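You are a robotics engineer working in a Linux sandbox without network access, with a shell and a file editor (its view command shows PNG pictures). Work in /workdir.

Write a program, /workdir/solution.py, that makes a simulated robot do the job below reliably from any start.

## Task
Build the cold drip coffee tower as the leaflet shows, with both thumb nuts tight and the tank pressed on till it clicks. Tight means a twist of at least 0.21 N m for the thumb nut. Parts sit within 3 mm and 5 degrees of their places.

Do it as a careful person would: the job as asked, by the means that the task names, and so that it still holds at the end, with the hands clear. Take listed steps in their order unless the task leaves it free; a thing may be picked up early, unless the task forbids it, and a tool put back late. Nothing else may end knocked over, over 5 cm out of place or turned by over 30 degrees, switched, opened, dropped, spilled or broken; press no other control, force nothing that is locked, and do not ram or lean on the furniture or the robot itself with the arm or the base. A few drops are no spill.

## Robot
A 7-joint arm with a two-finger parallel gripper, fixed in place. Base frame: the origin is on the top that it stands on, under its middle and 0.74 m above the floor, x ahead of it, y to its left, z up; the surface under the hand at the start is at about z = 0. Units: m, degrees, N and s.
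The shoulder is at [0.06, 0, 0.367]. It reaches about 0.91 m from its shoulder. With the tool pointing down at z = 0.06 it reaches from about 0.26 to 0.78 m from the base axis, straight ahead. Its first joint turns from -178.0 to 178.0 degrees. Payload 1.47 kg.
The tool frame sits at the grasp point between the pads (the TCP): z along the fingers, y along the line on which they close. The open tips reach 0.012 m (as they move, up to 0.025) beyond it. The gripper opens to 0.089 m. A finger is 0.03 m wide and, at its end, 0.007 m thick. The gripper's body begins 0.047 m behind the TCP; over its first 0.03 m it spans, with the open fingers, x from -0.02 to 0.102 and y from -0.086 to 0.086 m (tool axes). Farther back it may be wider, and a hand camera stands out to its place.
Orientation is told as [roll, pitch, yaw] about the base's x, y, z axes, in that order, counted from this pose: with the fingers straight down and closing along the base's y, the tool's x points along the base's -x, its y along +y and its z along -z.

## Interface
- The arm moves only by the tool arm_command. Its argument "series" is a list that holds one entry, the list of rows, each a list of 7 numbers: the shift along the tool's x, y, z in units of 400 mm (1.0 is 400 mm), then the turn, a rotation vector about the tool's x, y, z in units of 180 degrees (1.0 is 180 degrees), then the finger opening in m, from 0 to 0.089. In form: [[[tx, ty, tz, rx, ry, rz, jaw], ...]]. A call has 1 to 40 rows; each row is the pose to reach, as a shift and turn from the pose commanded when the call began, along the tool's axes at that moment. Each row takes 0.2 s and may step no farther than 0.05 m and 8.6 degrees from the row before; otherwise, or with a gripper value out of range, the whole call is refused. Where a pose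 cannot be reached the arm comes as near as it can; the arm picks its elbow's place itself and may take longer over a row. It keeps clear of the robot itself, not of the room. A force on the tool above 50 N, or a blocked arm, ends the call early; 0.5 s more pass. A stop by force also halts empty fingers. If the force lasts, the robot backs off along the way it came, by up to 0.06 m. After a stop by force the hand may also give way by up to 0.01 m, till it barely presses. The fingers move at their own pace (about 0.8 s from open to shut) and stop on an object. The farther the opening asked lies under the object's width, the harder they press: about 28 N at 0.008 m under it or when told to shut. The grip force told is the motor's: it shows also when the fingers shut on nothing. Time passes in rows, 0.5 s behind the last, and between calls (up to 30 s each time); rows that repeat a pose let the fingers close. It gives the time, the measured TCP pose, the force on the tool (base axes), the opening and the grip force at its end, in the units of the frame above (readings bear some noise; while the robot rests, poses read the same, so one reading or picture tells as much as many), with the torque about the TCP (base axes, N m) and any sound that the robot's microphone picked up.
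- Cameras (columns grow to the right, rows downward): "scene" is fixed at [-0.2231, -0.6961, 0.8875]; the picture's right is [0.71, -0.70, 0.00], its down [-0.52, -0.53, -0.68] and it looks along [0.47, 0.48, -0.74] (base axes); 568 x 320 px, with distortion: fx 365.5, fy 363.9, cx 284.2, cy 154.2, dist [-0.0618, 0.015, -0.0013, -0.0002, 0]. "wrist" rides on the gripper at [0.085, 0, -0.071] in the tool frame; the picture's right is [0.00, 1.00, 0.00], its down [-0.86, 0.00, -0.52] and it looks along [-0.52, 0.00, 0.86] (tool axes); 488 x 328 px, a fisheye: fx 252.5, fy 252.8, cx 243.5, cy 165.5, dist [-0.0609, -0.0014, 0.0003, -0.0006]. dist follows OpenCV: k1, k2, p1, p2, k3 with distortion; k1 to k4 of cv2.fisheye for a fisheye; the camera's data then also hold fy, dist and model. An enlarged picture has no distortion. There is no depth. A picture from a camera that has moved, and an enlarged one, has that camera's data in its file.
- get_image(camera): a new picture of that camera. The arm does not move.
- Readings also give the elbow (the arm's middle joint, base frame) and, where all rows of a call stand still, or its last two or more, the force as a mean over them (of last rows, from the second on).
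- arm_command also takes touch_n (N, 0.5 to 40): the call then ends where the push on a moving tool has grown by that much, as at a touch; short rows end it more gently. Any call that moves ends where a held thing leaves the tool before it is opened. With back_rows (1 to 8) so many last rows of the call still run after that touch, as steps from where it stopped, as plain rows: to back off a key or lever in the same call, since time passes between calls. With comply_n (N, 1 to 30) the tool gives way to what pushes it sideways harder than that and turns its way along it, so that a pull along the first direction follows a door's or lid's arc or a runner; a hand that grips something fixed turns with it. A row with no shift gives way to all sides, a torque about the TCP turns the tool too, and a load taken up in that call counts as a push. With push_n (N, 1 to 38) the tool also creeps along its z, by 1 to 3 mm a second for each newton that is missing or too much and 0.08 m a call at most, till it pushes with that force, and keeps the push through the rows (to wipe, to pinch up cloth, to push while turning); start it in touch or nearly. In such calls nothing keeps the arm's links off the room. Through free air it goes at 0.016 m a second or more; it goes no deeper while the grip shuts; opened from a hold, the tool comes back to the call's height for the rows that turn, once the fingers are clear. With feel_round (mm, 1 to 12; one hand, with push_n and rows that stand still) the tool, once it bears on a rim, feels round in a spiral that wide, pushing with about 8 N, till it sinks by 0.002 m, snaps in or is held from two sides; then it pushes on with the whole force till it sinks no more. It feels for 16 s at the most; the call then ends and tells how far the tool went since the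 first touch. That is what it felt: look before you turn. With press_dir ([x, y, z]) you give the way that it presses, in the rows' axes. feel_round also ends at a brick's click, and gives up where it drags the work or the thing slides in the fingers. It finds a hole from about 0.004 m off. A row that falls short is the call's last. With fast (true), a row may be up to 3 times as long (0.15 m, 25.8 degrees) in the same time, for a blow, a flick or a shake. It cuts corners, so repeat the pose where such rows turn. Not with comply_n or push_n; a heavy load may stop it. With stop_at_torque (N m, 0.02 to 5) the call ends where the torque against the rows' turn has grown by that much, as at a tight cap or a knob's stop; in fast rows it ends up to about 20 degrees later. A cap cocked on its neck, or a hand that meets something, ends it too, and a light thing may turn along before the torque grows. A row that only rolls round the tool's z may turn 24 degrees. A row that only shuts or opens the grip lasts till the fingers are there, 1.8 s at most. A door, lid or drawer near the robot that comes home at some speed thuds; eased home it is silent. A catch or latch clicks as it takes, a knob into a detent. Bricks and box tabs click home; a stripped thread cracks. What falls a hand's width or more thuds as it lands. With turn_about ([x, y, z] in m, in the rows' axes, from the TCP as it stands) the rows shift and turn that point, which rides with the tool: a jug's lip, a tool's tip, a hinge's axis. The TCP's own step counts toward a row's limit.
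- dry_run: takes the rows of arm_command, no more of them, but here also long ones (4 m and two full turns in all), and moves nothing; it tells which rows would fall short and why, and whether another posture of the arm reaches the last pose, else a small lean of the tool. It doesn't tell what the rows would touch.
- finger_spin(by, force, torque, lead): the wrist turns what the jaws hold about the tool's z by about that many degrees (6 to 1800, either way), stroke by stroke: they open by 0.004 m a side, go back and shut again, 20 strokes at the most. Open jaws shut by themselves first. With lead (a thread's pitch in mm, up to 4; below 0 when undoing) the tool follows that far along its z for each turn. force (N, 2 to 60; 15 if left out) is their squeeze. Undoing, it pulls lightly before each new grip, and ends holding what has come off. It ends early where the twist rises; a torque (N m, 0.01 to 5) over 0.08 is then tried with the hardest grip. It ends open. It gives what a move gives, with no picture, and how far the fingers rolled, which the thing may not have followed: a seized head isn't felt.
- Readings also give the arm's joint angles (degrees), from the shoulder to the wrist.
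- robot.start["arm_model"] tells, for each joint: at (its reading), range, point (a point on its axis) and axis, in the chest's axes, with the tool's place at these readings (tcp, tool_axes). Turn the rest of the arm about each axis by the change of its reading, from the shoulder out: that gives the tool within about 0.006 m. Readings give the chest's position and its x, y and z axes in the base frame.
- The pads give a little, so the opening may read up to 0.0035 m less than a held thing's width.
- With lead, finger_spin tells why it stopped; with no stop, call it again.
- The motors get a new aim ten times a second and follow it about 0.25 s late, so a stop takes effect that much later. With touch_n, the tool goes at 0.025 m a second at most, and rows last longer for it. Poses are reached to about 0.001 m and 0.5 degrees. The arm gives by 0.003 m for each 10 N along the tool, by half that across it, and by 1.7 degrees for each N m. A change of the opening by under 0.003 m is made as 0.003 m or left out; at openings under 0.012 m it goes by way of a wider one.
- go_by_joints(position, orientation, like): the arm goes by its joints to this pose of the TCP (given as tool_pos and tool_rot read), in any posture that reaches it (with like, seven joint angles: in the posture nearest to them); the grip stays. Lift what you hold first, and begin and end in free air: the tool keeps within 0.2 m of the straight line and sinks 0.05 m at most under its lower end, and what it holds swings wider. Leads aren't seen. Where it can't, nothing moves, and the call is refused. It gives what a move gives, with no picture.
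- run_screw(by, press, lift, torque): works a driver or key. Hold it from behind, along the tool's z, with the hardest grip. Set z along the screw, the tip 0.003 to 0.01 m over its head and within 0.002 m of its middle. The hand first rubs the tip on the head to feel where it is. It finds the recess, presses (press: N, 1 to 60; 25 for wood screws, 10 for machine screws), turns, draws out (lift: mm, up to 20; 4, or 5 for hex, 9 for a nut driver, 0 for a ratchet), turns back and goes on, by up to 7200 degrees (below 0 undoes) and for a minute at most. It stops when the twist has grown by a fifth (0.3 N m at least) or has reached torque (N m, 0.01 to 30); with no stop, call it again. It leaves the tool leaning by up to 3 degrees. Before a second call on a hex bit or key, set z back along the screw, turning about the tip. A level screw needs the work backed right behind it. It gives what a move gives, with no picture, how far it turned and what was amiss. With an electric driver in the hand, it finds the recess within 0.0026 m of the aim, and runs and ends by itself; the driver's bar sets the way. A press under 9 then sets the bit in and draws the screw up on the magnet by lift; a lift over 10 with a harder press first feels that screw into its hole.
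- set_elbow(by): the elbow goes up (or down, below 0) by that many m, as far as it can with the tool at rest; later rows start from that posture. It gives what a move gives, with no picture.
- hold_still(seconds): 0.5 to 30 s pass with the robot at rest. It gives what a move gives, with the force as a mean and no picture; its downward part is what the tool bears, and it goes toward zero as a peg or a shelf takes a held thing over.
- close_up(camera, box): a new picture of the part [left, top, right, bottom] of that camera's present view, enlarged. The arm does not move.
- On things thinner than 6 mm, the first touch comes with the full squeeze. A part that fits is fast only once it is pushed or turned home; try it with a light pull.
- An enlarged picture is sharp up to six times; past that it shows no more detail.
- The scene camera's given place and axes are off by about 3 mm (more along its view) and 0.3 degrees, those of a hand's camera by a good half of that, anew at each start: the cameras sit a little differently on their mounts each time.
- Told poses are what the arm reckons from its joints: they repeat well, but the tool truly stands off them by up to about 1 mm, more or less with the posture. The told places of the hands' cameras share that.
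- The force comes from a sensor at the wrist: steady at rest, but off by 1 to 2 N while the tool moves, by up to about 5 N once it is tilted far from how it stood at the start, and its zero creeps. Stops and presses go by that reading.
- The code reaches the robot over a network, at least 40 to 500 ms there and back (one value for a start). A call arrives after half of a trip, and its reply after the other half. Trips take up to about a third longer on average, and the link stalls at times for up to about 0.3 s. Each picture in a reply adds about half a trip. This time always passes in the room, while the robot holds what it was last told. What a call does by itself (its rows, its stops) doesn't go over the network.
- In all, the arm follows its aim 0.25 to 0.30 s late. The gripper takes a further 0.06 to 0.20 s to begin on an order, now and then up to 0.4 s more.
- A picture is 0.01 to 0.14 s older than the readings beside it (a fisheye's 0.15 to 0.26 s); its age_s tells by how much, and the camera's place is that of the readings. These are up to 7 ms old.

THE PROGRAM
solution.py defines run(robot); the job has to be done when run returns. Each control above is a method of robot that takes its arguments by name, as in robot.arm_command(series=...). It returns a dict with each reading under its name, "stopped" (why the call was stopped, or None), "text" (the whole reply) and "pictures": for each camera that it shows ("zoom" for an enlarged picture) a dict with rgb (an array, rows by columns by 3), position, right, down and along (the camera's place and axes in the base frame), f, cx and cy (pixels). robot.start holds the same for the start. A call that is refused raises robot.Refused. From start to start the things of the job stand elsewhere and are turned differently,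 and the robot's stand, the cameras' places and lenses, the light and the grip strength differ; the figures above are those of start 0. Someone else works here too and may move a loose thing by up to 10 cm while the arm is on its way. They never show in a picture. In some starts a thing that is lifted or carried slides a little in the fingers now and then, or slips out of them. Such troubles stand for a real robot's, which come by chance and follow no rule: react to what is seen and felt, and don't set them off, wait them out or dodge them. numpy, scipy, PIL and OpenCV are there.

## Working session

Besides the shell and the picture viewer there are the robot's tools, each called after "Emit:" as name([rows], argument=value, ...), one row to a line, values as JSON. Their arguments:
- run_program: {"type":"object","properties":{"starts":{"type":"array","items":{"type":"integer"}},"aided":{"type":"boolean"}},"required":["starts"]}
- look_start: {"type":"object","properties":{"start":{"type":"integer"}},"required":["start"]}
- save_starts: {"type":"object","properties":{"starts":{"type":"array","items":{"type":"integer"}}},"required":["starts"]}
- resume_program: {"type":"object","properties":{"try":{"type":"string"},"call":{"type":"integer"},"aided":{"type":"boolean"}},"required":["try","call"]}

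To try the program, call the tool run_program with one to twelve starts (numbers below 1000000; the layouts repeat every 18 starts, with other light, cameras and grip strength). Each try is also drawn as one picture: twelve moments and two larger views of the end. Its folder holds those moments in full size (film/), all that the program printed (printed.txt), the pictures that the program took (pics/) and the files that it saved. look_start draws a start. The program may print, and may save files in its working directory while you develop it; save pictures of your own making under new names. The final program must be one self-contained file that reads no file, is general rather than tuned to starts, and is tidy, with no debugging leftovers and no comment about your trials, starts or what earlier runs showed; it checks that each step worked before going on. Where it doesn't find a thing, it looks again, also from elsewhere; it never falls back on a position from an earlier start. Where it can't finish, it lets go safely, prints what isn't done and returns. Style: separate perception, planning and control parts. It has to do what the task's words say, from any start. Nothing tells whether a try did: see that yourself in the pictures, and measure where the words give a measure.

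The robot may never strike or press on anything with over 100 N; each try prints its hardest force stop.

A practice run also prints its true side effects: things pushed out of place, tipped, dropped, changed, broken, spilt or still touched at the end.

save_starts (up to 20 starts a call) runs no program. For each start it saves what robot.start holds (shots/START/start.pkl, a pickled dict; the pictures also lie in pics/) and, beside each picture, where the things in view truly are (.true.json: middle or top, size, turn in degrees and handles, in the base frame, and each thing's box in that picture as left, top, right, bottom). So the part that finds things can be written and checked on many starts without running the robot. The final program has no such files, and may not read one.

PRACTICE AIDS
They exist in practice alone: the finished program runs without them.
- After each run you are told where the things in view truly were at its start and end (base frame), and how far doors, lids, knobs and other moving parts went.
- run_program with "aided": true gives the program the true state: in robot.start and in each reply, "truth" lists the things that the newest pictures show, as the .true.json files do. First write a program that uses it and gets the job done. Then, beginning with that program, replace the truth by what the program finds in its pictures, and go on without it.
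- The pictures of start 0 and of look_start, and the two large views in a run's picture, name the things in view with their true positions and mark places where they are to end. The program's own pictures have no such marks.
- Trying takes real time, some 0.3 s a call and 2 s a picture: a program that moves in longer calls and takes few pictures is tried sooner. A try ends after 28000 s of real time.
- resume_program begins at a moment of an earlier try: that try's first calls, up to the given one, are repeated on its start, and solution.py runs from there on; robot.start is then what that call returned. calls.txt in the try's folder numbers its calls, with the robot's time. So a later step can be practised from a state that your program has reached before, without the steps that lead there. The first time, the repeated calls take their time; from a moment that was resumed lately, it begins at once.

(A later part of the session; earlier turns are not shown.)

```bash
cd /workdir && cat src/30_view* src/32_fit* src/35_detect*
```

```text
# ======================================================================================
# Perception: pictures
# ======================================================================================

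class View:
    """A picture with its camera. For the wrist camera, opening tells where the fingers hide the view.

    Load are the solids of a part in the hand. Free, if set, marks the pixels that known things don't account for."""

    def __init__(self, picture, opening=None):
        self.rgb = picture["rgb"]
        self.size = np.array(self.rgb.shape[1::-1])
        self.focal = np.array([picture["f"], picture.get("fy", picture["f"])])
        self.centre = np.array([picture["cx"], picture["cy"]])
        self.lens, self.bend = picture.get("model"), picture.get("dist")
        axes = np.column_stack([picture["right"], picture["down"], picture["along"]])
        self.told = pose(picture["position"], Rotation.from_matrix(axes).as_matrix())
        self.at = self.told
        self.opening, self.load, self.tint, self.free = opening, [], None, None

    def mount(self, error):
        """Puts the camera where it truly sits; error is its pose in the frame that the robot tells."""
        self.at = self.told @ error
        return self

    @cached_property
    def levels(self):
        """Log brightness, in which shade changes differences little."""
        return np.log(self.rgb.astype(np.float32) + 6)

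    @cached_property
    def materials(self):
        return materials(self, self.tint)

    @property
    def tool(self):
        return self.told @ inverse(CAMERA)

    @property
    def eye(self):
        return self.at[:3, 3]

    def project(self, points):
        p = (points - self.eye) @ self.at[:3, :3]
        if self.lens == "fisheye":
            r = np.hypot(p[..., 0], p[..., 1]) + 1e-9
            t = np.arctan2(r, p[..., 2])
            k, t2 = self.bend, np.minimum(t * t, 2.0)
            xy = p[..., :2] * (t * (1 + t2 * (k[0] + t2 * (k[1] + t2 * (k[2] + t2 * k[3])))) / r)[..., None]
        else:
            xy = p[..., :2] / np.maximum(p[..., 2:], 1e-4)
            if self.bend is not None:
                r2 = np.minimum((xy * xy).sum(-1, keepdims=True), 4.0)
                xy = xy * (1 + r2 * (self.bend[0] + r2 * self.bend[1]))
        return self.centre + self.focal * xy

    def sample(self, image, pixels):
        """The image's values at these pixels, zero outside."""
        flat = np.clip(pixels.reshape(-1, 2), -10, 4000).astype(np.float32)
        padded = np.zeros((-(-len(flat) // 1024) * 1024, 2), np.float32)
        padded[:len(flat)] = flat
        values = cv2.remap(image, padded.reshape(-1, 1024, 2), None, cv2.INTER_LINEAR)
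        return values.reshape(len(padded), -1)[:len(flat)].reshape(pixels.shape[:-1] + image.shape[2:])

    def paint(self, mask, solids, value):
        for solid in solids:
            points = solid.skin(np.clip(max(solid.half[:2]) / 3, 0.004, 0.02))
            points = points[(points - self.eye) @ self.at[:3, 2] > 0.01]
            if len(points) > 2:
                outline = cv2.convexHull(np.rint(8 * np.clip(self.project(points), -3000, 3000)).astype(np.int32))
                cv2.fillConvexPoly(mask, outline, value, shift=3)

    @cached_property
    def hand(self):
        """The hand's solids that may stand in the picture."""
        solids = [] if self.opening is None else finger_solids(self.opening) + palm_solids()[:1]
        return [s.moved(self.tool) for s in solids]

    def inside(self, points):
        pixels = self.project(points)
        inside = ((pixels > 2) & (pixels < self.size - 3)).all(-1) & (unit(points - self.eye) @ self.at[:3, 2] > 0.53)
        return inside if self.free is None or not pixels.size else inside & (self.sample(self.free, pixels) > 0.5)

    def open_pixels(self):
        """1 where the picture shows the room, 0 where the hand or the lens's rim is."""
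        mask = np.ones(self.rgb.shape[:2], np.uint8)
        if self.lens == "fisheye":
            rows, columns = np.indices(mask.shape)
            mask[np.hypot(columns - self.centre[0], rows - self.centre[1]) > 0.96 * self.focal[0]] = 0
        if self.opening is not None:
            self.paint(mask, self.hand, 0)
            rim = 2 * int(0.012 * self.focal[0]) + 1
            mask = cv2.erode(mask, np.ones((rim, rim), np.uint8))
        return mask.astype(np.float32)


def ramp(value, low, high):
    return np.clip((value - low) / (high - low), 0, 1).astype(np.float32)


def ground_grid(low, high, step, height=0.0):
    """Points of a level grid, indexed by x and then y."""
    xs, ys = np.meshgrid(np.arange(low[0], high[0], step), np.arange(low[1], high[1], step), indexing="ij")
    return np.dstack([xs, ys, np.full_like(xs, height)]).astype(np.float32)


def find_table(views):
    """The blue table top as a box whose x axis points away from its open side."""
    grid = ground_grid((-1.3, -1.4), (1.5, 1.4), 0.01)
    blue, seen = np.zeros((2,) + grid.shape[:2])
    for view in views:
        red, green, blue_part = np.moveaxis(cv2.blur(view.rgb, (3, 3)).astype(np.float32) + 4, 2, 0)
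        like_top = (blue_part > 1.22 * red) & (green > 1.08 * red) & (blue_part > 1.06 * green) & (blue_part > 60)
        pixels, free = view.project(grid), view.open_pixels()
        blue += view.sample(like_top * free, pixels)
        seen += view.sample(free, pixels)
    top = ndimage.binary_opening((blue > 0.7) & (blue > 0.3 * seen), np.ones((4, 4)))
    labels, _ = ndimage.label(ndimage.binary_closing(top, np.ones((7, 7))))
    areas = np.bincount(labels.ravel())
    top &= (labels > 0) & (areas[labels] > 200)
    if top.sum() < 1000:
        raise Trouble("the table is not in view")
    middle, sides, angle = cv2.minAreaRect(grid[top][:, :2].copy())
    ways = [(heading(angle + 90 * k), sides[k % 2] / 2, sides[1 - k % 2] / 2) for k in range(4)]
    ahead, depth, width = min(ways, key=lambda way: way[1] - way[0][:2] @ middle)
    return Solid(pose((*middle, -0.02), turn(Z, bearing(ahead))), (depth, width, 0.02))



# ======================================================================================
# Perception: fitting a part's model to the edges in pictures
# ======================================================================================

# How far a thing is likely to be from where it is expected: along three axes (m) and about them (degrees).
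SHIFTED = (0.003, 0.003, 0.0007, 0, 0, 2.5)
PROPPED = (0.003, 0.003, 0.001, 5, 5, 5)
GRIPPED = (0.001, 0.001, 0.0002, 0, 0, 1.5)
HELD = (0.0008, 0.0008, 0.0008, 0, 0, 0)
SLID = (0.005, 0.0002, 0.005, 0, 5, 0)
SEATED = (0.0012, 0.0012, 0.0008, 0, 0, 0.6)


@dataclass
class Edges:
    """Points on a thing's edges in one view. Normals lie square to the line of sight and point outward."""
    points: np.ndarray
    tangents: np.ndarray
    normals: np.ndarray
    materials: np.ndarray
    outer: np.ndarray


def visible_edges(thing, view, screens=()):
    """The edges of thing that neither it, nor the hand, nor the screening solids hide."""
    solids = thing.solids
    bodies = [s.grown(-0.0003, 0.0002) for s in solids]
    found = []
    for k, solid in enumerate(solids + [mark.moved(thing.at) for mark in thing.kind.marks]):
        points, tangents, outer = solid.edges(view.eye, thing.kind.edge_step)
        seen, outer = view.inside(points), outer & (solid.material != "rim")
        for body in bodies[:k] + bodies[k + 1:]:
            entry = body.entry(view.eye, points)
            if body.material != "glass":
                seen &= entry > (0.994 if solid.material == "rim" else 1.0)
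            if body.material == solid.material:
                outer &= np.isinf(entry)
        normals = unit(np.cross(tangents, points - view.eye))
        normals *= np.sign(((points - solid.at[:3, 3]) * normals).sum(1, keepdims=True) + 1e-12)
        found.append([column[seen] for column in (points, tangents, normals, np.full(len(points), solid.material), outer)])
    columns = [np.concatenate(column) for column in zip(*found)]
    seen = np.ones(len(columns[0]), bool)
    for screen in [s.grown(0.0008, 0.0008) for s in view.hand + view.load] + [s for s in screens if s.material != "glass"]:
        seen &= screen.entry(view.eye, columns[0]) > 1
    return Edges(*(column[seen] for column in columns))


def colour_response(view, edges, offsets):
    """Along each outline point's normal: how well the part's material ends there."""
    span = max(2, int(round(0.006 / (offsets[1] - offsets[0]))))
    wider = np.linspace(-1, 1, len(offsets) + 2 * span) * (offsets[-1] + span * (offsets[1] - offsets[0]))
    pixels = view.project(edges.points[:, None] + edges.normals[:, None] * wider[:, None])
    like, used = np.zeros(pixels.shape[:2], np.float32), np.zeros(len(pixels), bool)
    for material in set(edges.materials[edges.outer]) & set(view.materials):
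        rows = edges.outer & (edges.materials == material)
        like[rows], used[rows] = view.sample(view.materials[material], pixels[rows]), True
    step = np.r_[np.ones(span), 0, -np.ones(span)] / span
    return ndimage.correlate1d(like, step, axis=1)[:, span:-span].clip(0), used


def edge_response(view, edges, offsets):
    """Along each point's normal: how clearly an edge runs there."""
    distance = np.linalg.norm(edges.points - view.eye, axis=1).mean()
    blur = max(offsets[1] - offsets[0], distance / view.focal[0])
    across = edges.points[:, None] + edges.normals[:, None] * offsets[:, None]
    levels = sum(view.sample(view.levels, view.project(across + edges.tangents[:, None] * blur * k))
                 for k in (-1.5, -0.5, 0.5, 1.5)) / 4
    sigma = blur / (offsets[1] - offsets[0])
    slope = ndimage.gaussian_filter1d(levels, sigma, axis=1, order=1, mode="nearest") * sigma * 2.5
    strength = np.linalg.norm(slope + 0.8 * (slope - slope.mean(2, keepdims=True)), axis=2)
    crest = strength / (ndimage.maximum_filter1d(strength, 2 * int(2 * sigma + 0.5) + 1, axis=1) + 1e-6)
    return strength ** 2 / (strength ** 2 + 0.07 ** 2) * crest ** 4, np.ones(len(strength), bool)


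def climb(responses, offsets, rates, slack):
    """The small motion that brings the edges onto the best responses, and the mean response there.

    Rates tell how each point moves along its normal with each freedom; slack is how far each is likely to go."""
    reach, rows, rates = offsets[-1], np.arange(len(rates)), rates * slack
    spacing = offsets[1] - offsets[0]

    def worth(motions, blur):
        smooth = np.pad(ndimage.gaussian_filter1d(responses, blur, axis=1), ((0, 0), (1, 1)))
        columns = np.rint((motions @ rates.T + reach) / spacing).astype(int).clip(-1, len(offsets)) + 1
        return smooth[rows, columns].mean(1) * np.exp(-0.02 * (motions ** 2).sum(1))

    spread = np.minimum(1.2, 0.7 * reach / (np.abs(rates).max(0) + 1e-9))
    trials = np.random.default_rng(0).normal(size=(500, len(slack))) * spread * np.linspace(0, 1, 500)[:, None] ** 0.5
    motions = trials[np.argsort(-worth(trials, 2.5))[:5]]
    for motion in motions:
        for window in np.array([4, 3, 3, 2, 2, 1.5, 1.5, 1.2]) * spacing:
            near = responses * np.exp(-0.5 * ((offsets - (rates @ motion)[:, None]) / window) ** 2)
            peak = near.max(1)
            weights = peak ** 2 / window ** 2 / 4
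            wanted = near ** 2 @ offsets / ((near ** 2).sum(1) + 1e-12)
            motion[:] = np.linalg.solve(rates.T * weights @ rates + np.eye(len(slack)), rates.T @ (weights * wanted))
    scores = worth(motions, 0.8)
    return motions[scores.argmax()] * slack, scores.max()


def nudged(T, frame, motion):
    """T after a small motion (shift, then rotation vector) along and about the axes of frame."""
    return frame @ pose(motion[:3], Rotation.from_rotvec(motion[3:]).as_matrix()) @ inverse(frame) @ T


def edge_rates(edges, frame):
    arms = np.cross(edges.points - frame[:3, 3], edges.normals)
    return np.hstack([edges.normals @ frame[:3, :3], arms @ frame[:3, :3]])


def fit(thing, views, slack, reaches, respond=edge_response, screens=(), frame=None):
    """The thing moved to where it matches the views best, and how well it matches (0 to 1).

    Slack (three in m, three in degrees) counts along the axes of frame: by default the base's, at the thing."""
    slack = np.array(slack) * (1, 1, 1, *np.radians([1, 1, 1])) + 1e-7
    score = 0.0
    for reach in reaches:
        offsets, about = np.linspace(-reach, reach, 41), pose(thing.middle) if frame is None else frame
        responses, rates = [], []
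        for view in views:
            edges = visible_edges(thing, view, screens)
            if len(edges.points) > 5:
                response, used = respond(view, edges, offsets)
                responses.append(response[used])
                rates.append(edge_rates(edges, about)[used])
        if sum(map(len, rates)) < 12:
            return thing, 0.0
        motion, score = climb(np.vstack(responses), offsets, np.vstack(rates), slack)
        thing = Thing(thing.kind, nudged(thing.at, about, motion))
    return thing, score


def calibrate(base, looks):
    """The wrist camera's mounting error and the base's pose, from looks (lists of views) from several sides."""
    error, likely = np.eye(4), np.r_[[0.0017] * 3, [0.003] * 3, 0.01, 0.01, 0.0007, 0.001, 0.001, 0.05]
    total = np.zeros(12)
    for reaches, slack in (((0.007, 0.003), 0.003), ((0.002, 0.001), 0.001), ((0.001,), 0.0005)):
        rates, wanted = [], []
        for views in looks:
            views = [view.mount(error) for view in views]
            seen, score = fit(base, views, (slack,) * 3 + (150 * slack,) * 3, reaches)
            for view in views:
                edges = visible_edges(base, view)
                weights = score / (0.0003 + 0.001 * np.linalg.norm(edges.points - view.eye, axis=1))
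                rates.append(np.hstack([-edge_rates(edges, view.at), edge_rates(edges, base.at)]) * weights[:, None])
                moved = apply(seen.at @ inverse(base.at), edges.points) - edges.points
                wanted.append((moved * edges.normals).sum(1) * weights)
        rates, wanted = np.vstack(rates), np.concatenate(wanted)
        step = least_squares(lambda p: np.r_[rates @ p - wanted, (total + p) / likely], np.zeros(12),
                             loss="soft_l1", x_scale=likely).x
        total += step
        error, base = nudged(error, error, step[:6]), Thing(base.kind, nudged(base.at, base.at, step[6:]))
    return error, Thing(base.kind, pose(base.at[:3, 3], turn(Z, bearing(base.at[:3, 0]))))


def colour_share(thing, views, screens=()):
    """How well the colours of thing end at its outline (0 to 1)."""
    shares = [np.zeros(1)]
    for view in views:
        edges = visible_edges(thing, view, screens)
        if len(edges.points) > 5:
            response, used = colour_response(view, edges, np.linspace(-0.001, 0.001, 5))
            shares.append(response[used, 2])
    return np.concatenate(shares).mean()


def local_fit(thing, views, slack, screens=(), frame=None):
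    """The thing fitted to the views, and how well they bear it out; None and 0 if they don't.

    It is tried where it is expected, and where edges or colours farther off draw it."""
    views, reach = [view for view in views if view is not None], 3.5 * max(slack[:3])
    starts = [thing] + [fit(thing, views, slack, (reach, reach / 2.5), respond, screens, frame)[0]
                        for respond in (edge_response, colour_response) if reach > 0.004]
    fine = np.minimum(slack, (0.0012, 0.0012, 0.0012, 2, 2, 2))
    fits = [fit(start, views, fine, (0.0025, 0.001), edge_response, screens, frame)[0] for start in starts]
    shares = [evidence(seen, views, screens)[0] for seen in fits]
    worths = [(share + 0.5 * colour_share(seen, views, screens)) * (share > convincing(thing.kind) - 0.05)
              for seen, share in zip(fits, shares)]
    return (fits[int(np.argmax(worths))], max(worths)) if max(worths) > 0 else (None, 0.0)


def convincing(kind):
    """The share of its edges that a part shows at least, where it truly is."""
    return 0.47 if kind.clear else 0.7


def evidence(thing, views, screens=()):
    """How well the views show the edges of thing (0 to 1), and the mean length of these edges."""
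    found = [(view, visible_edges(thing, view, screens)) for view in views]
    responses = [edge_response(view, edges, np.linspace(-0.002, 0.002, 41))[0][:, 16:25].max(1)
                 for view, edges in found if len(edges.points) > 5]
    if not responses:
        return 0.0, 0.0
    return np.concatenate(responses).mean(), sum(map(len, responses)) * thing.kind.edge_step / len(views)


# ======================================================================================
# Perception: finding things by their colours
# ======================================================================================

def table_tint(views):
    """The table top's log red/green and green/blue ratios; other colours are told against them."""
    ratios = np.concatenate([-np.diff(view.levels, axis=2)[view.rgb[..., 2] > 70][::7] for view in views])
    return np.median(ratios[(ratios[:, 0] < -0.07) & (ratios[:, 1] < -0.07)], axis=0)


def materials(view, tint):
    """For each material, how much each pixel looks like it (0 to 1)."""
    levels = cv2.GaussianBlur(view.levels, (0, 0), np.clip(view.focal[0] / 800, 0.6, 1.5))
    red, yellow = np.moveaxis(-np.diff(levels, axis=2) - tint, 2, 0)
    off, green = np.hypot(red, yellow), yellow - red
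    bare = levels[..., 1][(off < 0.05) & (view.rgb[..., 2] > 40)]
    light = levels[..., 1] - (max(4.7, np.percentile(bare, 60)) if bare.size > 2000 else 4.8)
    grey, lit = ramp(red, 0.38, 0.26) * ramp(yellow, 0.42, 0.3), ramp(light, -0.7, -0.4)
    brass = ramp(green, 0.28, 0.42) * ramp(yellow, 0.3, 0.5) * ramp(light, -1.9, -1.4)
    sheen = cv2.GaussianBlur(np.clip(green - 0.4 * red, -0.08, 0.08), (0, 0), np.clip(view.focal[0] / 300, 0.8, 4))
    return {"anything": np.maximum(ramp(off, 0.07, 0.13), ramp(light, -1.3, -1.7)),
            "glass": ramp(sheen, 0.01, 0.036) * ramp(red, 0.2, 0.13) * lit,
            "white": ramp(red, 0.06, 0.11) * ramp(yellow, 0.03, 0.08) * grey * lit,
            "black": grey * ramp(light, -0.4, -0.7) * np.maximum(ramp(red, 0.01, 0.06), ramp(light, -0.9, -1.3)),
            "wood": ramp(red, 0.22, 0.35),
            "walnut": ramp(red, 0.2, 0.36) * ramp(light, -0.2, -0.5) * np.maximum(ramp(green, 0.06, -0.04), ramp(light, -1.5, -1.9)),
            "beech": ramp(red, 0.22, 0.33) * ramp(green, -0.02, 0.08) * ramp(light, -1.5, -1.1) * (1 - brass),
            "brass": brass,
            "amber": ramp(red, 0.08, 0.16) * ramp(yellow, 0.08, 0.16) * ramp(light, -1.7, -1.3)}


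LAYERS, CELL = (0.003, 0.013, 0.025, 0.04, 0.055, 0.07, 0.1), 0.003


@lru_cache(maxsize=None)
def templates(kind, tilt):
    """For each turn of a part at that tilt: its pose, and kernels that weigh a material inside against outside."""
    found = []
    period = 360 if kind.round and not kind.reversible else 180
    for yaw in [0] if kind.round and tilt % 180 == 0 else range(0, period, 20 if kind.round else 10):
        thing = Thing(kind, pose(axes=turn(Z, yaw)) @ kind.resting(tilt))
        solids = [s.grown(0, 0.003) for s in thing.solids if s.material]
        half = CELL * (4.5 + np.abs(thing.skin(0.05)[:, :2]).max() // CELL)
        grid = ground_grid((-half, -half), (half, half), CELL) + (CELL / 2, CELL / 2, 0)
        kernels = {}
        for level, material in itertools.product(LAYERS, sorted({s.material for s in solids})):
            inside = np.min([s.distance(grid + Z * level) for s in solids if s.material == material], axis=0) < 0
            outside = np.abs(ndimage.distance_transform_edt(~inside) - 2.4) < 1.05
            if inside.sum() > 4:
                kernels[material, level] = np.float32(inside / inside.sum() - 0.7 * outside / outside.sum())
        found.append((thing.at, kernels))
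    return found


class Finder:
    """Finds things within radius of a point on the table, from pictures of the wrist camera."""

    def __init__(self, world, views, around, radius, ruled_out=()):
        self.views = [copy(view) for view in views]
        corners = world.table.skin(2.0)
        self.grid = ground_grid(np.maximum(around - radius - 0.1, corners.min(0)),
                                np.minimum(around + radius + 0.1, corners.max(0)), CELL).astype(float)
        self.region = np.linalg.norm((self.grid - around)[..., :2], axis=2) < radius
        self.region &= world.table.grown(-0.01, 1).distance(self.grid) < 0
        for spot in ruled_out:
            self.region &= np.linalg.norm((self.grid - spot)[..., :2], axis=2) > 0.02
        self.grid[..., 2] = world.ground(self.grid)
        self.layers, self.screens = {}, []
        for view in self.views:
            view.free = view.open_pixels()
        self._hide(STAND + world.standing())

    def _hide(self, solids):
        self.screens += solids
        for view in self.views:
            view.paint(view.free, [s.grown(0.001, 0.001) for s in solids], 0)

    def _layer(self, material, level):
        """How much the views, taken together, show that material at that level over the ground."""
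        if level not in self.layers:
            points, total = self.grid + Z * level, 0
            for view in self.views:
                weights = 1 / ((points - view.eye) ** 2).sum(-1).astype(np.float32) ** 2
                pixels = view.project(points).astype(np.float32)
                images = [image * view.free for image in view.materials.values()] + [view.free]
                total += np.array([cv2.remap(image, pixels, None, cv2.INTER_LINEAR) for image in images]) * weights
            self.layers[level] = dict(zip(self.views[0].materials, total[:-1] / (total[-1] + 0.5)))
        return self.layers[level][material]

    def _unclaimed(self, thing):
        return min(s.distance(thing.middle) for s in self.screens) > 0.006

    def _seeds(self, kind, tilt, count):
        """The most likely poses of a part of that kind at that tilt, roughly."""
        turns = templates(kind, tilt)
        scores = np.array([np.mean([cv2.filter2D(self._layer(*key), -1, kernel, borderType=cv2.BORDER_CONSTANT)
                                    for key, kernel in kernels.items()], axis=0) for _, kernels in turns])
        best = scores.max(0) * self.region
        cells = np.argwhere((best == ndimage.maximum_filter(best, 9)) & (best > 0.08))
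        seeds = (Thing(kind, shifted(turns[scores[:, i, j].argmax()][0], self.grid[i, j]))
                 for i, j in sorted(cells, key=lambda cell: -best[tuple(cell)]))
        return list(itertools.islice(filter(self._unclaimed, seeds), count))

    def views_of(self, thing, count=4):
        """The nearest views that show thing."""
        points = thing.skin(0.03)
        shown = [view for view in self.views if view.inside(points).mean() > 0.3]
        return sorted(shown, key=lambda view: np.linalg.norm(view.eye - thing.middle))[:count]

    def _candidates(self, kind, tilts, count):
        """Seeds moved to where their colours end at their outlines, each with how well they do."""
        slack = (0.005, 0.005, 0.0003, 0, 0, 8)
        found = [fit(seed, self.views_of(seed), slack, (0.012, 0.005), colour_response, self.screens)
                 for tilt in tilts for seed in self._seeds(kind, tilt, count)]
        return [(thing, score) for thing, score in found if score > 0.2]

    def _gain(self, thing):
        """The area in square cm that the thing would explain, less the area that speaks against it."""
        solids, gains = [s for s in thing.solids if s.material], []
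        for view in self.views_of(thing):
            cover = np.zeros(view.rgb.shape[:2], np.float32)
            view.paint(cover, solids, 1)
            like = np.max([view.materials[s.material] for s in solids], axis=0)
            pixel = 100 * np.linalg.norm(view.eye - thing.middle) / view.focal[0]
            gains.append(((like - 0.4) * cover * view.free).sum() * pixel ** 2)
        return np.mean(gains) if gains else 0.0

    def _choose(self, kinds, pool, worth):
        """Takes the worthiest things from the pool, one for each of the kinds at most."""
        kinds, chosen = list(kinds), []
        while True:
            pool = [entry for entry in pool if entry[0].kind in kinds and self._unclaimed(entry[0])]
            worths = [worth(*entry) for entry in pool]
            if max(worths, default=0) <= 0:
                return chosen
            chosen.append(pool.pop(int(np.argmax(worths)))[0])
            kinds.remove(chosen[-1].kind)
            self._hide(chosen[-1].solids)

    def guess(self, kinds, toppled=False):
        """Where things of these kinds seem to be, by their colours.

        Unless they may have toppled, only parts that roll are looked for on their sides."""
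        pool = []
        for kind in dict.fromkeys(kinds if self.views else []):
            tilts = kind.stances if toppled else [0, 90] if kind.rolls else [0]
            pool += self._candidates(kind, tilts, 3 + 2 * kinds.count(kind))
        return self._choose(kinds, pool, lambda thing, score: self._gain(thing) * score ** 2
                            * (1.3 if thing.tilt < 5 else 1) - 0.03)

    def _propped(self, thing):
        """Poses that look much like that of thing, but lean on something."""
        sight = thing.middle - self.views[0].eye
        for tilt, yaw in itertools.product((18, 45), range(0, 360, 45)):
            seed = Thing(thing.kind, pose(axes=turn(Z, yaw)) @ thing.kind.resting(tilt))
            middle = thing.middle + sight * (seed.middle[2] - thing.middle[2]) / sight[2]
            yield Thing(thing.kind, shifted(seed.at, middle - seed.middle))

    def identify(self, kinds):
        """The things of these kinds whose edges the views, being enlarged pictures, bear out."""
        def refined(thing, slack):
            thing = fit(thing, self.views, slack, (0.004, 0.0015), screens=self.screens)[0]
            return thing, evidence(thing, self.views, self.screens)[0]

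        def worth(thing, _):
            share, length = evidence(thing, self.views, self.screens)
            return (share - 0.4) * length * (1.1 if thing.tilt < 5 else 1) - 0.035 if share > convincing(thing.kind) else 0

        pool = []
        for kind in dict.fromkeys(kinds):
            matches = self._candidates(kind, kind.stances, 2)
            pool += [refined(thing, (0.002, 0.002, 0.0005, 0, 0, 3)) for thing, score in matches if score > 0.28]
            likeliest, score = max(matches, key=lambda match: match[1], default=(None, 0))
            if score > 0.6 and kind.round and kind.height < 0.03 and not any(share > 0.88 for _, share in pool):
                pool += [refined(seed, (0.003, 0.003, 0.001, 8, 8, 8)) for seed in self._propped(likeliest)]
        return self._choose(kinds, pool, worth)
```

```bash
cd /workdir && cat src/40_camera* src/50_plan* src/70_arm*
```

```text
class Camera:
    """Takes pictures with the wrist camera, and knows how it truly sits on the hand."""

    def __init__(self, robot, arm):
        self.robot, self.arm = robot, arm
        self.lens = View(robot.start["pictures"]["wrist"])
        self.mount, self.error, self.tint = inverse(arm.at) @ self.lens.told, np.eye(4), None

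    def _view(self, picture, load=()):
        view = View(picture, self.arm.opening).mount(self.error)
        view.tint, view.load = self.tint, list(load)
        self.arm.at = view.told @ inverse(self.mount)
        return view

    def learn_tint(self, views):
        self.tint = table_tint(views)
        for view in views:
            view.tint = self.tint

    def whole(self):
        self.arm.rest()
        return self._view(self.robot.get_image(camera="wrist")["pictures"]["wrist"])

    def sees(self, points):
        """Which of the points lie in the present view."""
        self.lens.at = self.arm.at @ self.mount @ self.error
        return self.lens.inside(points)

    def shows_well(self, thing, screens):
        """Whether thing is near, in full view, and seen from above but not straight down."""
        if not self.sees(thing.skin(0.03)).all():
            return False
        sight = thing.middle - self.lens.eye
        hand = [s.moved(self.arm.at).grown(0.006, 0.006) for s in finger_solids(self.arm.opening) + palm_solids()[:1]]
        return (np.linalg.norm(sight) < 0.45 and angle_between(sight, -Z) > 12 and angle_between(sight, self.lens.at[:3, 2]) < 30
                and not any(hidden(point, self.lens.eye, screens + hand) for point in (thing.middle, thing.at[:3, 3] + Z * 0.004)))

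    def zoom(self, points, margin, load=()):
        """An enlarged picture of the points, with a margin round them; None if too few of them are in view."""
        self.arm.rest()
        points = np.atleast_2d(points)
        seen = self.sees(points)
        if seen.mean() < 0.25:
            return None
        pixels = self.lens.project(points[seen])
        rim = margin * self.lens.focal[0] / np.linalg.norm(points[seen] - self.lens.eye, axis=1).min()
        middle, half = (pixels.min(0) + pixels.max(0)) / 2, np.maximum(np.ptp(pixels, axis=0) / 2 + rim, 40)
        corners = np.clip([middle - half, middle + half], 0, self.lens.size)
        return self._view(self.robot.close_up(camera="wrist", box=corners.ravel().tolist())["pictures"]["zoom"], load)


# ======================================================================================
# Planning: postures, ways and grasps
# ======================================================================================

TOWER_TOP, SPOT_TOP = ROD_TOP + 0.03, 0.12


def clearance(points, solids, radii=0.0, enough=0.06):
    """The least distance from the points (or balls) to the solids, counted up to enough."""
    middle = (points.min(0) + points.max(0)) / 2
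    spread = np.linalg.norm(points - middle, axis=1).max() + np.max(radii)
    near = [s for s in solids if s.distance(middle) < spread + enough]
    return min([enough] + [(s.distance(points) - radii).min() for s in near])


def along(poses, step):
    """Poses at most step apart on the straight legs between the given ones."""
    yield poses[0]
    for A, B in zip(poses, poses[1:]):
        count = max(1, int(np.ceil(gap(A, B)[0] / step)))
        for k in range(count):
            yield between(A, B, (k + 1) / count)


def load_points(kind, hold):
    """Points on the hand and on the part that it holds, in the tool's frame."""
    return np.vstack([hand_points(hold.width)[::3], Thing(kind, inverse(hold.tool)).skin(0.008)])


@dataclass
class Way:
    """Straight legs from a pose in free air, reached with joints, down to where the hand has a part at pose at."""
    joints: np.ndarray
    poses: list
    at: np.ndarray
    jaw: float
    room: float


@dataclass
class Move:
    """How thing is taken, and the free spot where it is set down if it cannot go straight to its seat."""
    thing: Thing
    hold: Hold
    pick: Way
    spot: np.ndarray = None


class Planner:
    ARM_ROOM, TRAVEL_ROOM, HAND_ROOM, AMPLE_ROOM, OWN_ROOM = 0.022, 0.028, 0.0025, 0.008, 0.009

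    def __init__(self, kinematics, world):
        self.kinematics, self.world = kinematics, world

    def arm_margin(self, joints, solids, own_room=ARM_ROOM):
        """How much more room the arm's links have than they need."""
        if not self.kinematics.allows(joints):
            return -1.0
        centres, radii = self.kinematics.balls(joints)
        own = min(clearance(centres, POLE, radii), clearance(centres[10:], STAND, radii[10:]))
        return min(clearance(centres, solids + [self.world.table], radii) - self.ARM_ROOM, own - own_room)

    def hand_margin(self, tool, points, solids):
        return clearance(apply(tool, points), solids + STAND + POLE + [self.world.table]) - self.TRAVEL_ROOM

    def posture(self, target, points):
        """Joint angles that put the tool at target in free air, or None."""
        solids = self.world.shunned()
        if self.hand_margin(target, points, solids) < 0:
            return None
        return next((q for q in self.kinematics.postures(target) if self.arm_margin(q, solids) > 0.003), None)

    def vantage(self, point, level, spin=0, screens=()):
        """Joint angles at which the camera, level high, looks at point past the screens; None if there are none.

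        The hand's turn is near spin, counted from the camera standing outward."""
        pitches = (15, 0, 30, -12, 42)
        turns = sorted(range(-135, 136, 45), key=lambda other: abs(other - spin))
        for spin, pitch in sorted(itertools.product(turns, pitches),
                                  key=lambda pair: turns.index(pair[0]) + 1.5 * pitches.index(pair[1])):
            axes = tool_axes(bearing(point - SHOULDER) + 180 + spin, pitch)
            sight = axes @ CAMERA[:3, 2]
            eye = point + sight * (level - point[2]) / sight[2]
            if not hidden(point, eye, screens):
                joints = self.posture(pose(eye - axes @ CAMERA[:3, 3], axes), hand_points(OPEN)[::3])
                if joints is not None and -42 < joints[1] and abs(joints[2]) < 50:
                    return joints
        return None

    def can_shift(self, joints, target, points):
        """Whether the tool can go a short way straight to target."""
        joints, solids = self.kinematics.solve(target, joints), self.world.solids()
        return self.arm_margin(joints, solids, 0.012) > 0 and self.hand_margin(target, points, solids) > -0.018

    def follow(self, poses, solids):
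        """Joint angles at the first pose from which the arm can follow the straight legs, or None."""
        for start in self.kinematics.postures(poses[0]):
            joints = start
            for k, stop in enumerate(along(poses, 0.05)):
                before, joints = joints, self.kinematics.solve(stop, joints)
                if self.arm_margin(joints, solids, 0.012 if k else 0.025) < 0 or np.abs(joints - before).max() > 90:
                    break
            else:
                return start
        return None

    def _rises(self, joints):
        """The same posture, and postures higher up and nearer to the middle of the reach."""
        yield joints
        tool = self.kinematics.forward(joints)
        outward = (tool[:3, 3] - SHOULDER) * (1, 1, 0)
        inward = unit(outward) * np.clip(np.linalg.norm(outward), 0.33, 0.55) - outward
        for level, share in ((0.22, 0), (0.32, 0), (0.42, 0), (0.42, 1), (0.52, 1)):
            if level > tool[2, 3] + 0.03:
                raised = self.kinematics.solve(shifted(tool, Z * (level - tool[2, 3]) + share * inward), joints)
                if raised is not None:
                    yield raised
        if abs(joints[2]) > 20:
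            yield np.array([joints[0], 0, joints[2], 102, 0, 78, joints[6]])
        for spread in (0, -25, 25):
            yield np.array([joints[0] + joints[2] + spread, 0, 0, 102, 0, 78, joints[6]])

    def _chain(self, stops, points, leeway):
        """The shortest chain of stops from the first to the last that leaves enough room; None if there is none."""
        solids, last = self.world.shunned(), len(stops) - 1

        def margins(joints):
            return leeway + np.array([self.arm_margin(joints, solids),
                                      self.hand_margin(self.kinematics.forward(joints), points, solids)])

        first_lack, last_lack = (np.maximum(0.002 - margins(end), 0) for end in (stops[0], stops[last]))
        free = {k for k in range(1, last) if margins(stops[k]).min() > 0} | {last}

        def passable(a, b):
            count = int(np.ceil(np.abs((stops[b] - stops[a]) * (1, 1, 1, 1, 0.5, 0.5, 0.3)).max() / 2.5)) + 1
            for share in sorted(np.linspace(0, 1, count + 1)[1:], key=lambda s: abs(s - 0.5)):
                excused = np.maximum(first_lack * (a == 0) * (1 - share ** 2),
                                     last_lack * (b == last) * (1 - (1 - share) ** 2))
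                if (margins(stops[a] + share * (stops[b] - stops[a])) + excused).min() < 0:
                    return False
            return True

        queue, reached = [(0.0, [0])], set()
        while queue:
            cost, path = heapq.heappop(queue)
            if path[-1] in reached or len(path) > 1 and not passable(*path[-2:]):
                continue
            if path[-1] == last:
                return [stops[k] for k in path[1:]]
            reached.add(path[-1])
            for k in free - reached:
                heapq.heappush(queue, (cost + 40 + np.abs(stops[k] - stops[path[-1]])[:6].max(), path + [k]))
        return None

    def route(self, start, goal, points):
        """Postures to pass on the way from start to goal; the joints move evenly from each to the next."""
        stops = list(self._rises(start)) + list(self._rises(goal))[::-1]
        chance = np.random.default_rng(0)
        for leeway, count in (((0, 0), 0), ((0.005, 0.012), 0), ((0.005, 0.012), 100)):
            detours = [stops[k] + chance.normal(size=7) * chance.uniform(4, 20) for k in chance.integers(len(stops), size=count)]
            chain = self._chain(stops[:1] + detours + stops[1:], points, np.array(leeway))
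            if chain:
                return chain
        raise Trouble("there is no free way for the arm")

    def way(self, thing, at, hold, rises):
        """The way down to a hand that takes or leaves thing at the pose at; None if it is barred.

        Rises are the way's corners as seen from its end."""
        tool, part = at @ hold.tool, Thing(thing.kind, at)
        poses = [shifted(tool, rise) for rise in rises[::-1]] + [tool]
        lowest = apply(tool, hand_points(hold.width))[:, 2].min()
        others = [s for s in self.world.solids(without=thing) + self.world.board_solids() if s.top > lowest - 0.0003]
        if lowest < 0.0005:
            return None
        for spare in (0.018, 0.012, 0.007):
            jaw = round(min(OPEN, hold.width + spare), 3)
            points = np.vstack([hand_points(jaw), finger_points(hold.width)])
            if clearance(apply(tool, points), STAND + POLE) < self.OWN_ROOM:
                continue
            room = min(clearance(apply(T, points), others) for T in along([shifted(tool, rises[0]), tool], 0.03))
            if room > self.AMPLE_ROOM or room > self.HAND_ROOM and spare < 0.01:
                break
        else:
            return None
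        if clearance(apply(tool, palm_points()), part.solids) < 0.004:
            return None
        load = part.skin(0.006)
        for T in along(poses, 0.03):
            hand = apply(T, hand_points(jaw))
            if (clearance(hand, others) < self.HAND_ROOM or clearance(hand, STAND + POLE) < self.OWN_ROOM
                    or clearance(load + T[:3, 3] - tool[:3, 3], STAND) < 0.003):
                return None
        joints = self.follow(poses, others)
        return None if joints is None else Way(joints, poses, at, jaw, room)

    def _best(self, ways, enough=4):
        """The roomiest of the first few ways that are not barred."""
        found = []
        for way in ways:
            if way is not None:
                found.append(way)
                if way.room > 2 * self.AMPLE_ROOM or len(found) == enough:
                    break
        return max(found, key=lambda way: way.room, default=None)

    def _turns(self, thing, hold):
        """The poses of the part that look alike; those come first that put the hand's camera outward."""
        step = 15 if thing.kind.round else 180
        alike = [thing.at]
        if thing.kind.reversible:
            alike.append(thing.at @ pose(Z * thing.kind.height, turn(X, 180)))
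        options = []
        for at in alike:
            if abs(at[2, 2]) < 0.95 and thing.kind.round:
                level = unit(np.cross(Z, at[:3, 2]))
                at = pose(at[:3, 3], np.column_stack([np.cross(level, at[:3, 2]), level, at[:3, 2]]))
            options += [at @ pose(axes=turn(Z, spin)) for spin in range(0, 360, step)]
        outward = unit((thing.middle - SHOULDER) * (1, 1, 0))
        tools = [(at, at @ hold.tool) for at in options]
        tools = [(at, tool) for at, tool in tools if tool[2, 2] < -0.15 and abs(tool[2, 1]) < 0.55]
        return [at for at, tool in sorted(tools, key=lambda pair: -pair[1][:3, 0] @ outward)]

    def pick(self, thing, hold):
        outward = unit((thing.middle - SHOULDER) * (1, 1, 0))
        rolled = abs(hold.tool[2, 1]) > 0.05
        outs = (0.03, 0.08) if rolled or STAND[0].distance(thing.middle) < 0.16 else (0,)
        return self._best(self.way(thing, at, hold, [Z * 0.018, Z * 0.04 + 0.03 * outward * rolled, Z * 0.12 + out * outward])
                          for at in self._turns(thing, hold) for out in outs)

    def place(self, thing, goal, hold, top):
        """The way down to goal; at its start the part's foot hangs at the level top at least."""
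        rise = max(0.05, top - goal[2, 3])
        return self._best(self.way(thing, at, hold, [Z * rise]) for at in self._turns(Thing(thing.kind, goal), hold))

    def free_spots(self, thing, tilt):
        """Poses at that tilt on the table, with room round them and in easy reach; roomy ones near thing come first."""
        world = self.world
        spots = ground_grid((-0.6, -0.7), (0.7, 0.7), 0.04).reshape(-1, 3).astype(float)
        others = world.solids(without=thing) + world.board_solids() + STAND
        room = np.min([s.distance(spots + Z * s.at[2, 3].clip(0, 0.08)) - 0.03 * (s.top > 0.15) for s in others], axis=0)
        room -= max(thing.kind.radius, thing.kind.height / 2 * bool(tilt))
        inside = (np.abs(apply(inverse(world.table.at), spots)[:, :2]) < np.array(world.table.half[:2]) - 0.08).all(1)
        reach = np.linalg.norm((spots - SHOULDER)[:, :2], axis=1)
        cost = np.linalg.norm(spots - thing.middle, axis=1) * 0.05 - np.minimum(room, 0.09)
        good = inside & (reach > 0.3) & (reach < 0.6) & (room > 0.025)
        return [pose(spot, turn(Z, bearing(spot - SHOULDER) + spin)) @ thing.kind.resting(tilt)
                for spot in spots[good][np.argsort(cost[good])][:10] for spin in ((0, 180, 90, -90) if tilt else (90,))]

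    def spot_for(self, thing, hold, later=(), tilt=0):
        """A free spot where thing can be set down with hold, and be taken again with one of the later holds."""
        for spot in self.free_spots(thing, tilt):
            if self.place(thing, spot, hold, SPOT_TOP):
                at, thing.at = thing.at, spot
                good = not later or any(self.pick(thing, other) for other in later)
                thing.at = at
                if good:
                    return spot
        return None

    def _aside(self, thing, later=()):
        """A move that stands thing up on a free spot, or failing that, lays it where it can be stood up."""
        kind = thing.kind
        stance = min(kind.stances, key=lambda tilt: abs(tilt - thing.tilt))
        for tilt, wanted in ((0, later), (stance, [hold for hold in kind.fetching if hold.tool[2, 2] < -0.5]))[:1 + bool(stance)]:
            for hold in (*kind.fitting, *kind.fetching):
                pick = self.pick(thing, hold)
                spot = pick and self.spot_for(thing, hold, wanted, tilt)
                if spot is not None:
                    return Move(thing, hold, pick, spot)
        return None

    def move(self, things, seat):
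        """The next move that brings one of the things to seat: straight, by way of a free spot, or by clearing the way."""
        kind = things[0].kind
        holds = []
        for hold in kind.fitting:
            if self.place(things[0], seat, hold, TOWER_TOP):
                holds.append(hold)
                for thing in things:
                    pick = self.pick(thing, hold)
                    if pick:
                        return Move(thing, hold, pick)
        if not holds:
            raise Trouble(f"the hand cannot bring the {kind.name} to its place")
        neighbours = sorted(set(self.world.loose) - set(things), key=lambda t: np.linalg.norm(t.middle - things[0].middle))
        moves = itertools.chain((self._aside(thing, holds) for thing in things),
                                (self._aside(t) for t in neighbours if np.linalg.norm(t.middle - things[0].middle) < 0.13))
        move = next(filter(None, moves), None)
        if move is None:
            raise Trouble(f"the hand cannot get at the {kind.name}")
        return move


# ======================================================================================
# Control: the arm
# ======================================================================================

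class Arm:
    """Moves the tool in the base frame and keeps the newest readings."""

    def __init__(self, robot, planner):
        self.robot, self.planner = robot, planner
        self.jaw = OPEN
        self._read(robot.start)

    def _read(self, reply, aim=None):
        """Takes in a reply; aim is the pose last commanded, if that is known."""
        self.reply, self.stopped, self.resting = reply, reply["stopped"], False
        self.at = pose(reply["tool_pos"], tool_axes(*reply["tool_rot"][::-1]))
        self.joints, self.opening = np.array(reply["joint angles"]), reply["opening"]
        self.aim = self.at if aim is None else aim
        return self.stopped

    def _row(self, target):
        step = inverse(self.aim) @ target
        spin = Rotation.from_matrix(step[:3, :3]).as_rotvec(degrees=True)
        return [float(v) for v in (*step[:3, 3] / 0.4, *spin / 180, self.jaw)]

    def line(self, target, step=0.04, **how):
        """Goes straight to target in rows of that length, and tells why it stopped short, if it did."""
        start, (length, angle) = self.aim, gap(self.aim, target)
        count = int(np.clip(np.ceil(max(length / step, angle / 7)), 1, 40))
        rows = [self._row(between(start, target, (k + 1) / count)) for k in range(count)]
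        if self._read(self.robot.arm_command(series=[rows], **how), target):
            way = target[:3, 3] - start[:3, 3]
            on_line = between(start, target, np.clip((self.at - start)[:3, 3] @ way / (way @ way + 1e-9), 0, 1))
            self.aim = on_line if gap(on_line, self.at)[0] < 0.002 and gap(on_line, self.at)[1] < 1 else self.at
        return self.stopped

    def go(self, target, **how):
        """Goes straight to target, where nothing should be in the way."""
        if self.line(target, **how):
            raise Trouble(f"the arm was stopped: {self.stopped}")

    def rise(self, level):
        if level > self.aim[2, 3]:
            self.line(shifted(self.aim, Z * (level - self.aim[2, 3])))

    def _by_joints(self, joints):
        target = self.planner.kinematics.forward(joints)
        angles = Rotation.from_matrix(target[:3, :3] @ TOOL_DOWN).as_euler("xyz", degrees=True)
        try:
            reply = self.robot.go_by_joints(position=target[:3, 3].tolist(), orientation=angles.tolist(), like=joints.tolist())
        except self.robot.Refused:
            if gap(self.aim, target)[0] > 0.3:
                raise Trouble("the arm finds no way") from None
            return self.go(target)
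        if self._read(reply, None if reply["stopped"] else target):
            raise Trouble(f"the arm was stopped: {self.stopped}")

    def travel(self, goal, points):
        """Goes by joints to the posture goal; points are the hand and its load, in the tool's frame."""
        for stop in self.planner.route(self.joints, goal, points):
            start = self.joints
            count = int(np.ceil(np.abs((stop - start) * (1, 1.2, 1, 1, 0.7, 0.7, 0.3)).max() / 65))
            for k in range(count):
                self._by_joints(start + (stop - start) * (k + 1) / count)

    def rest(self):
        """Lets the arm come to rest."""
        if not self.resting:
            self._read(self.robot.hold_still(seconds=0.5), self.aim)
            self.resting = True

    def set_jaw(self, opening):
        opening = float(np.clip(opening, 0, OPEN))
        if opening != self.jaw:
            self.jaw = opening
            self.line(self.aim)

    def push_down(self, force, rows=6, **how):
        """Pushes straight down with that force, and tells whether something clicked."""
        down = (self.aim[:3, :3].T @ -Z).tolist()
        self._read(self.robot.arm_command(series=[[self._row(self.aim)] * rows], push_n=force, press_dir=down, **how))
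        return "click" in self.reply["text"]

    def spin(self, degrees, torque, lead):
        """Turns what lies between the jaws like a nut, and tells whether the twist rose to the torque."""
        self._read(self.robot.finger_spin(by=degrees, force=15, torque=torque, lead=lead))
        return "rose to the torque" in self.reply["text"]
```

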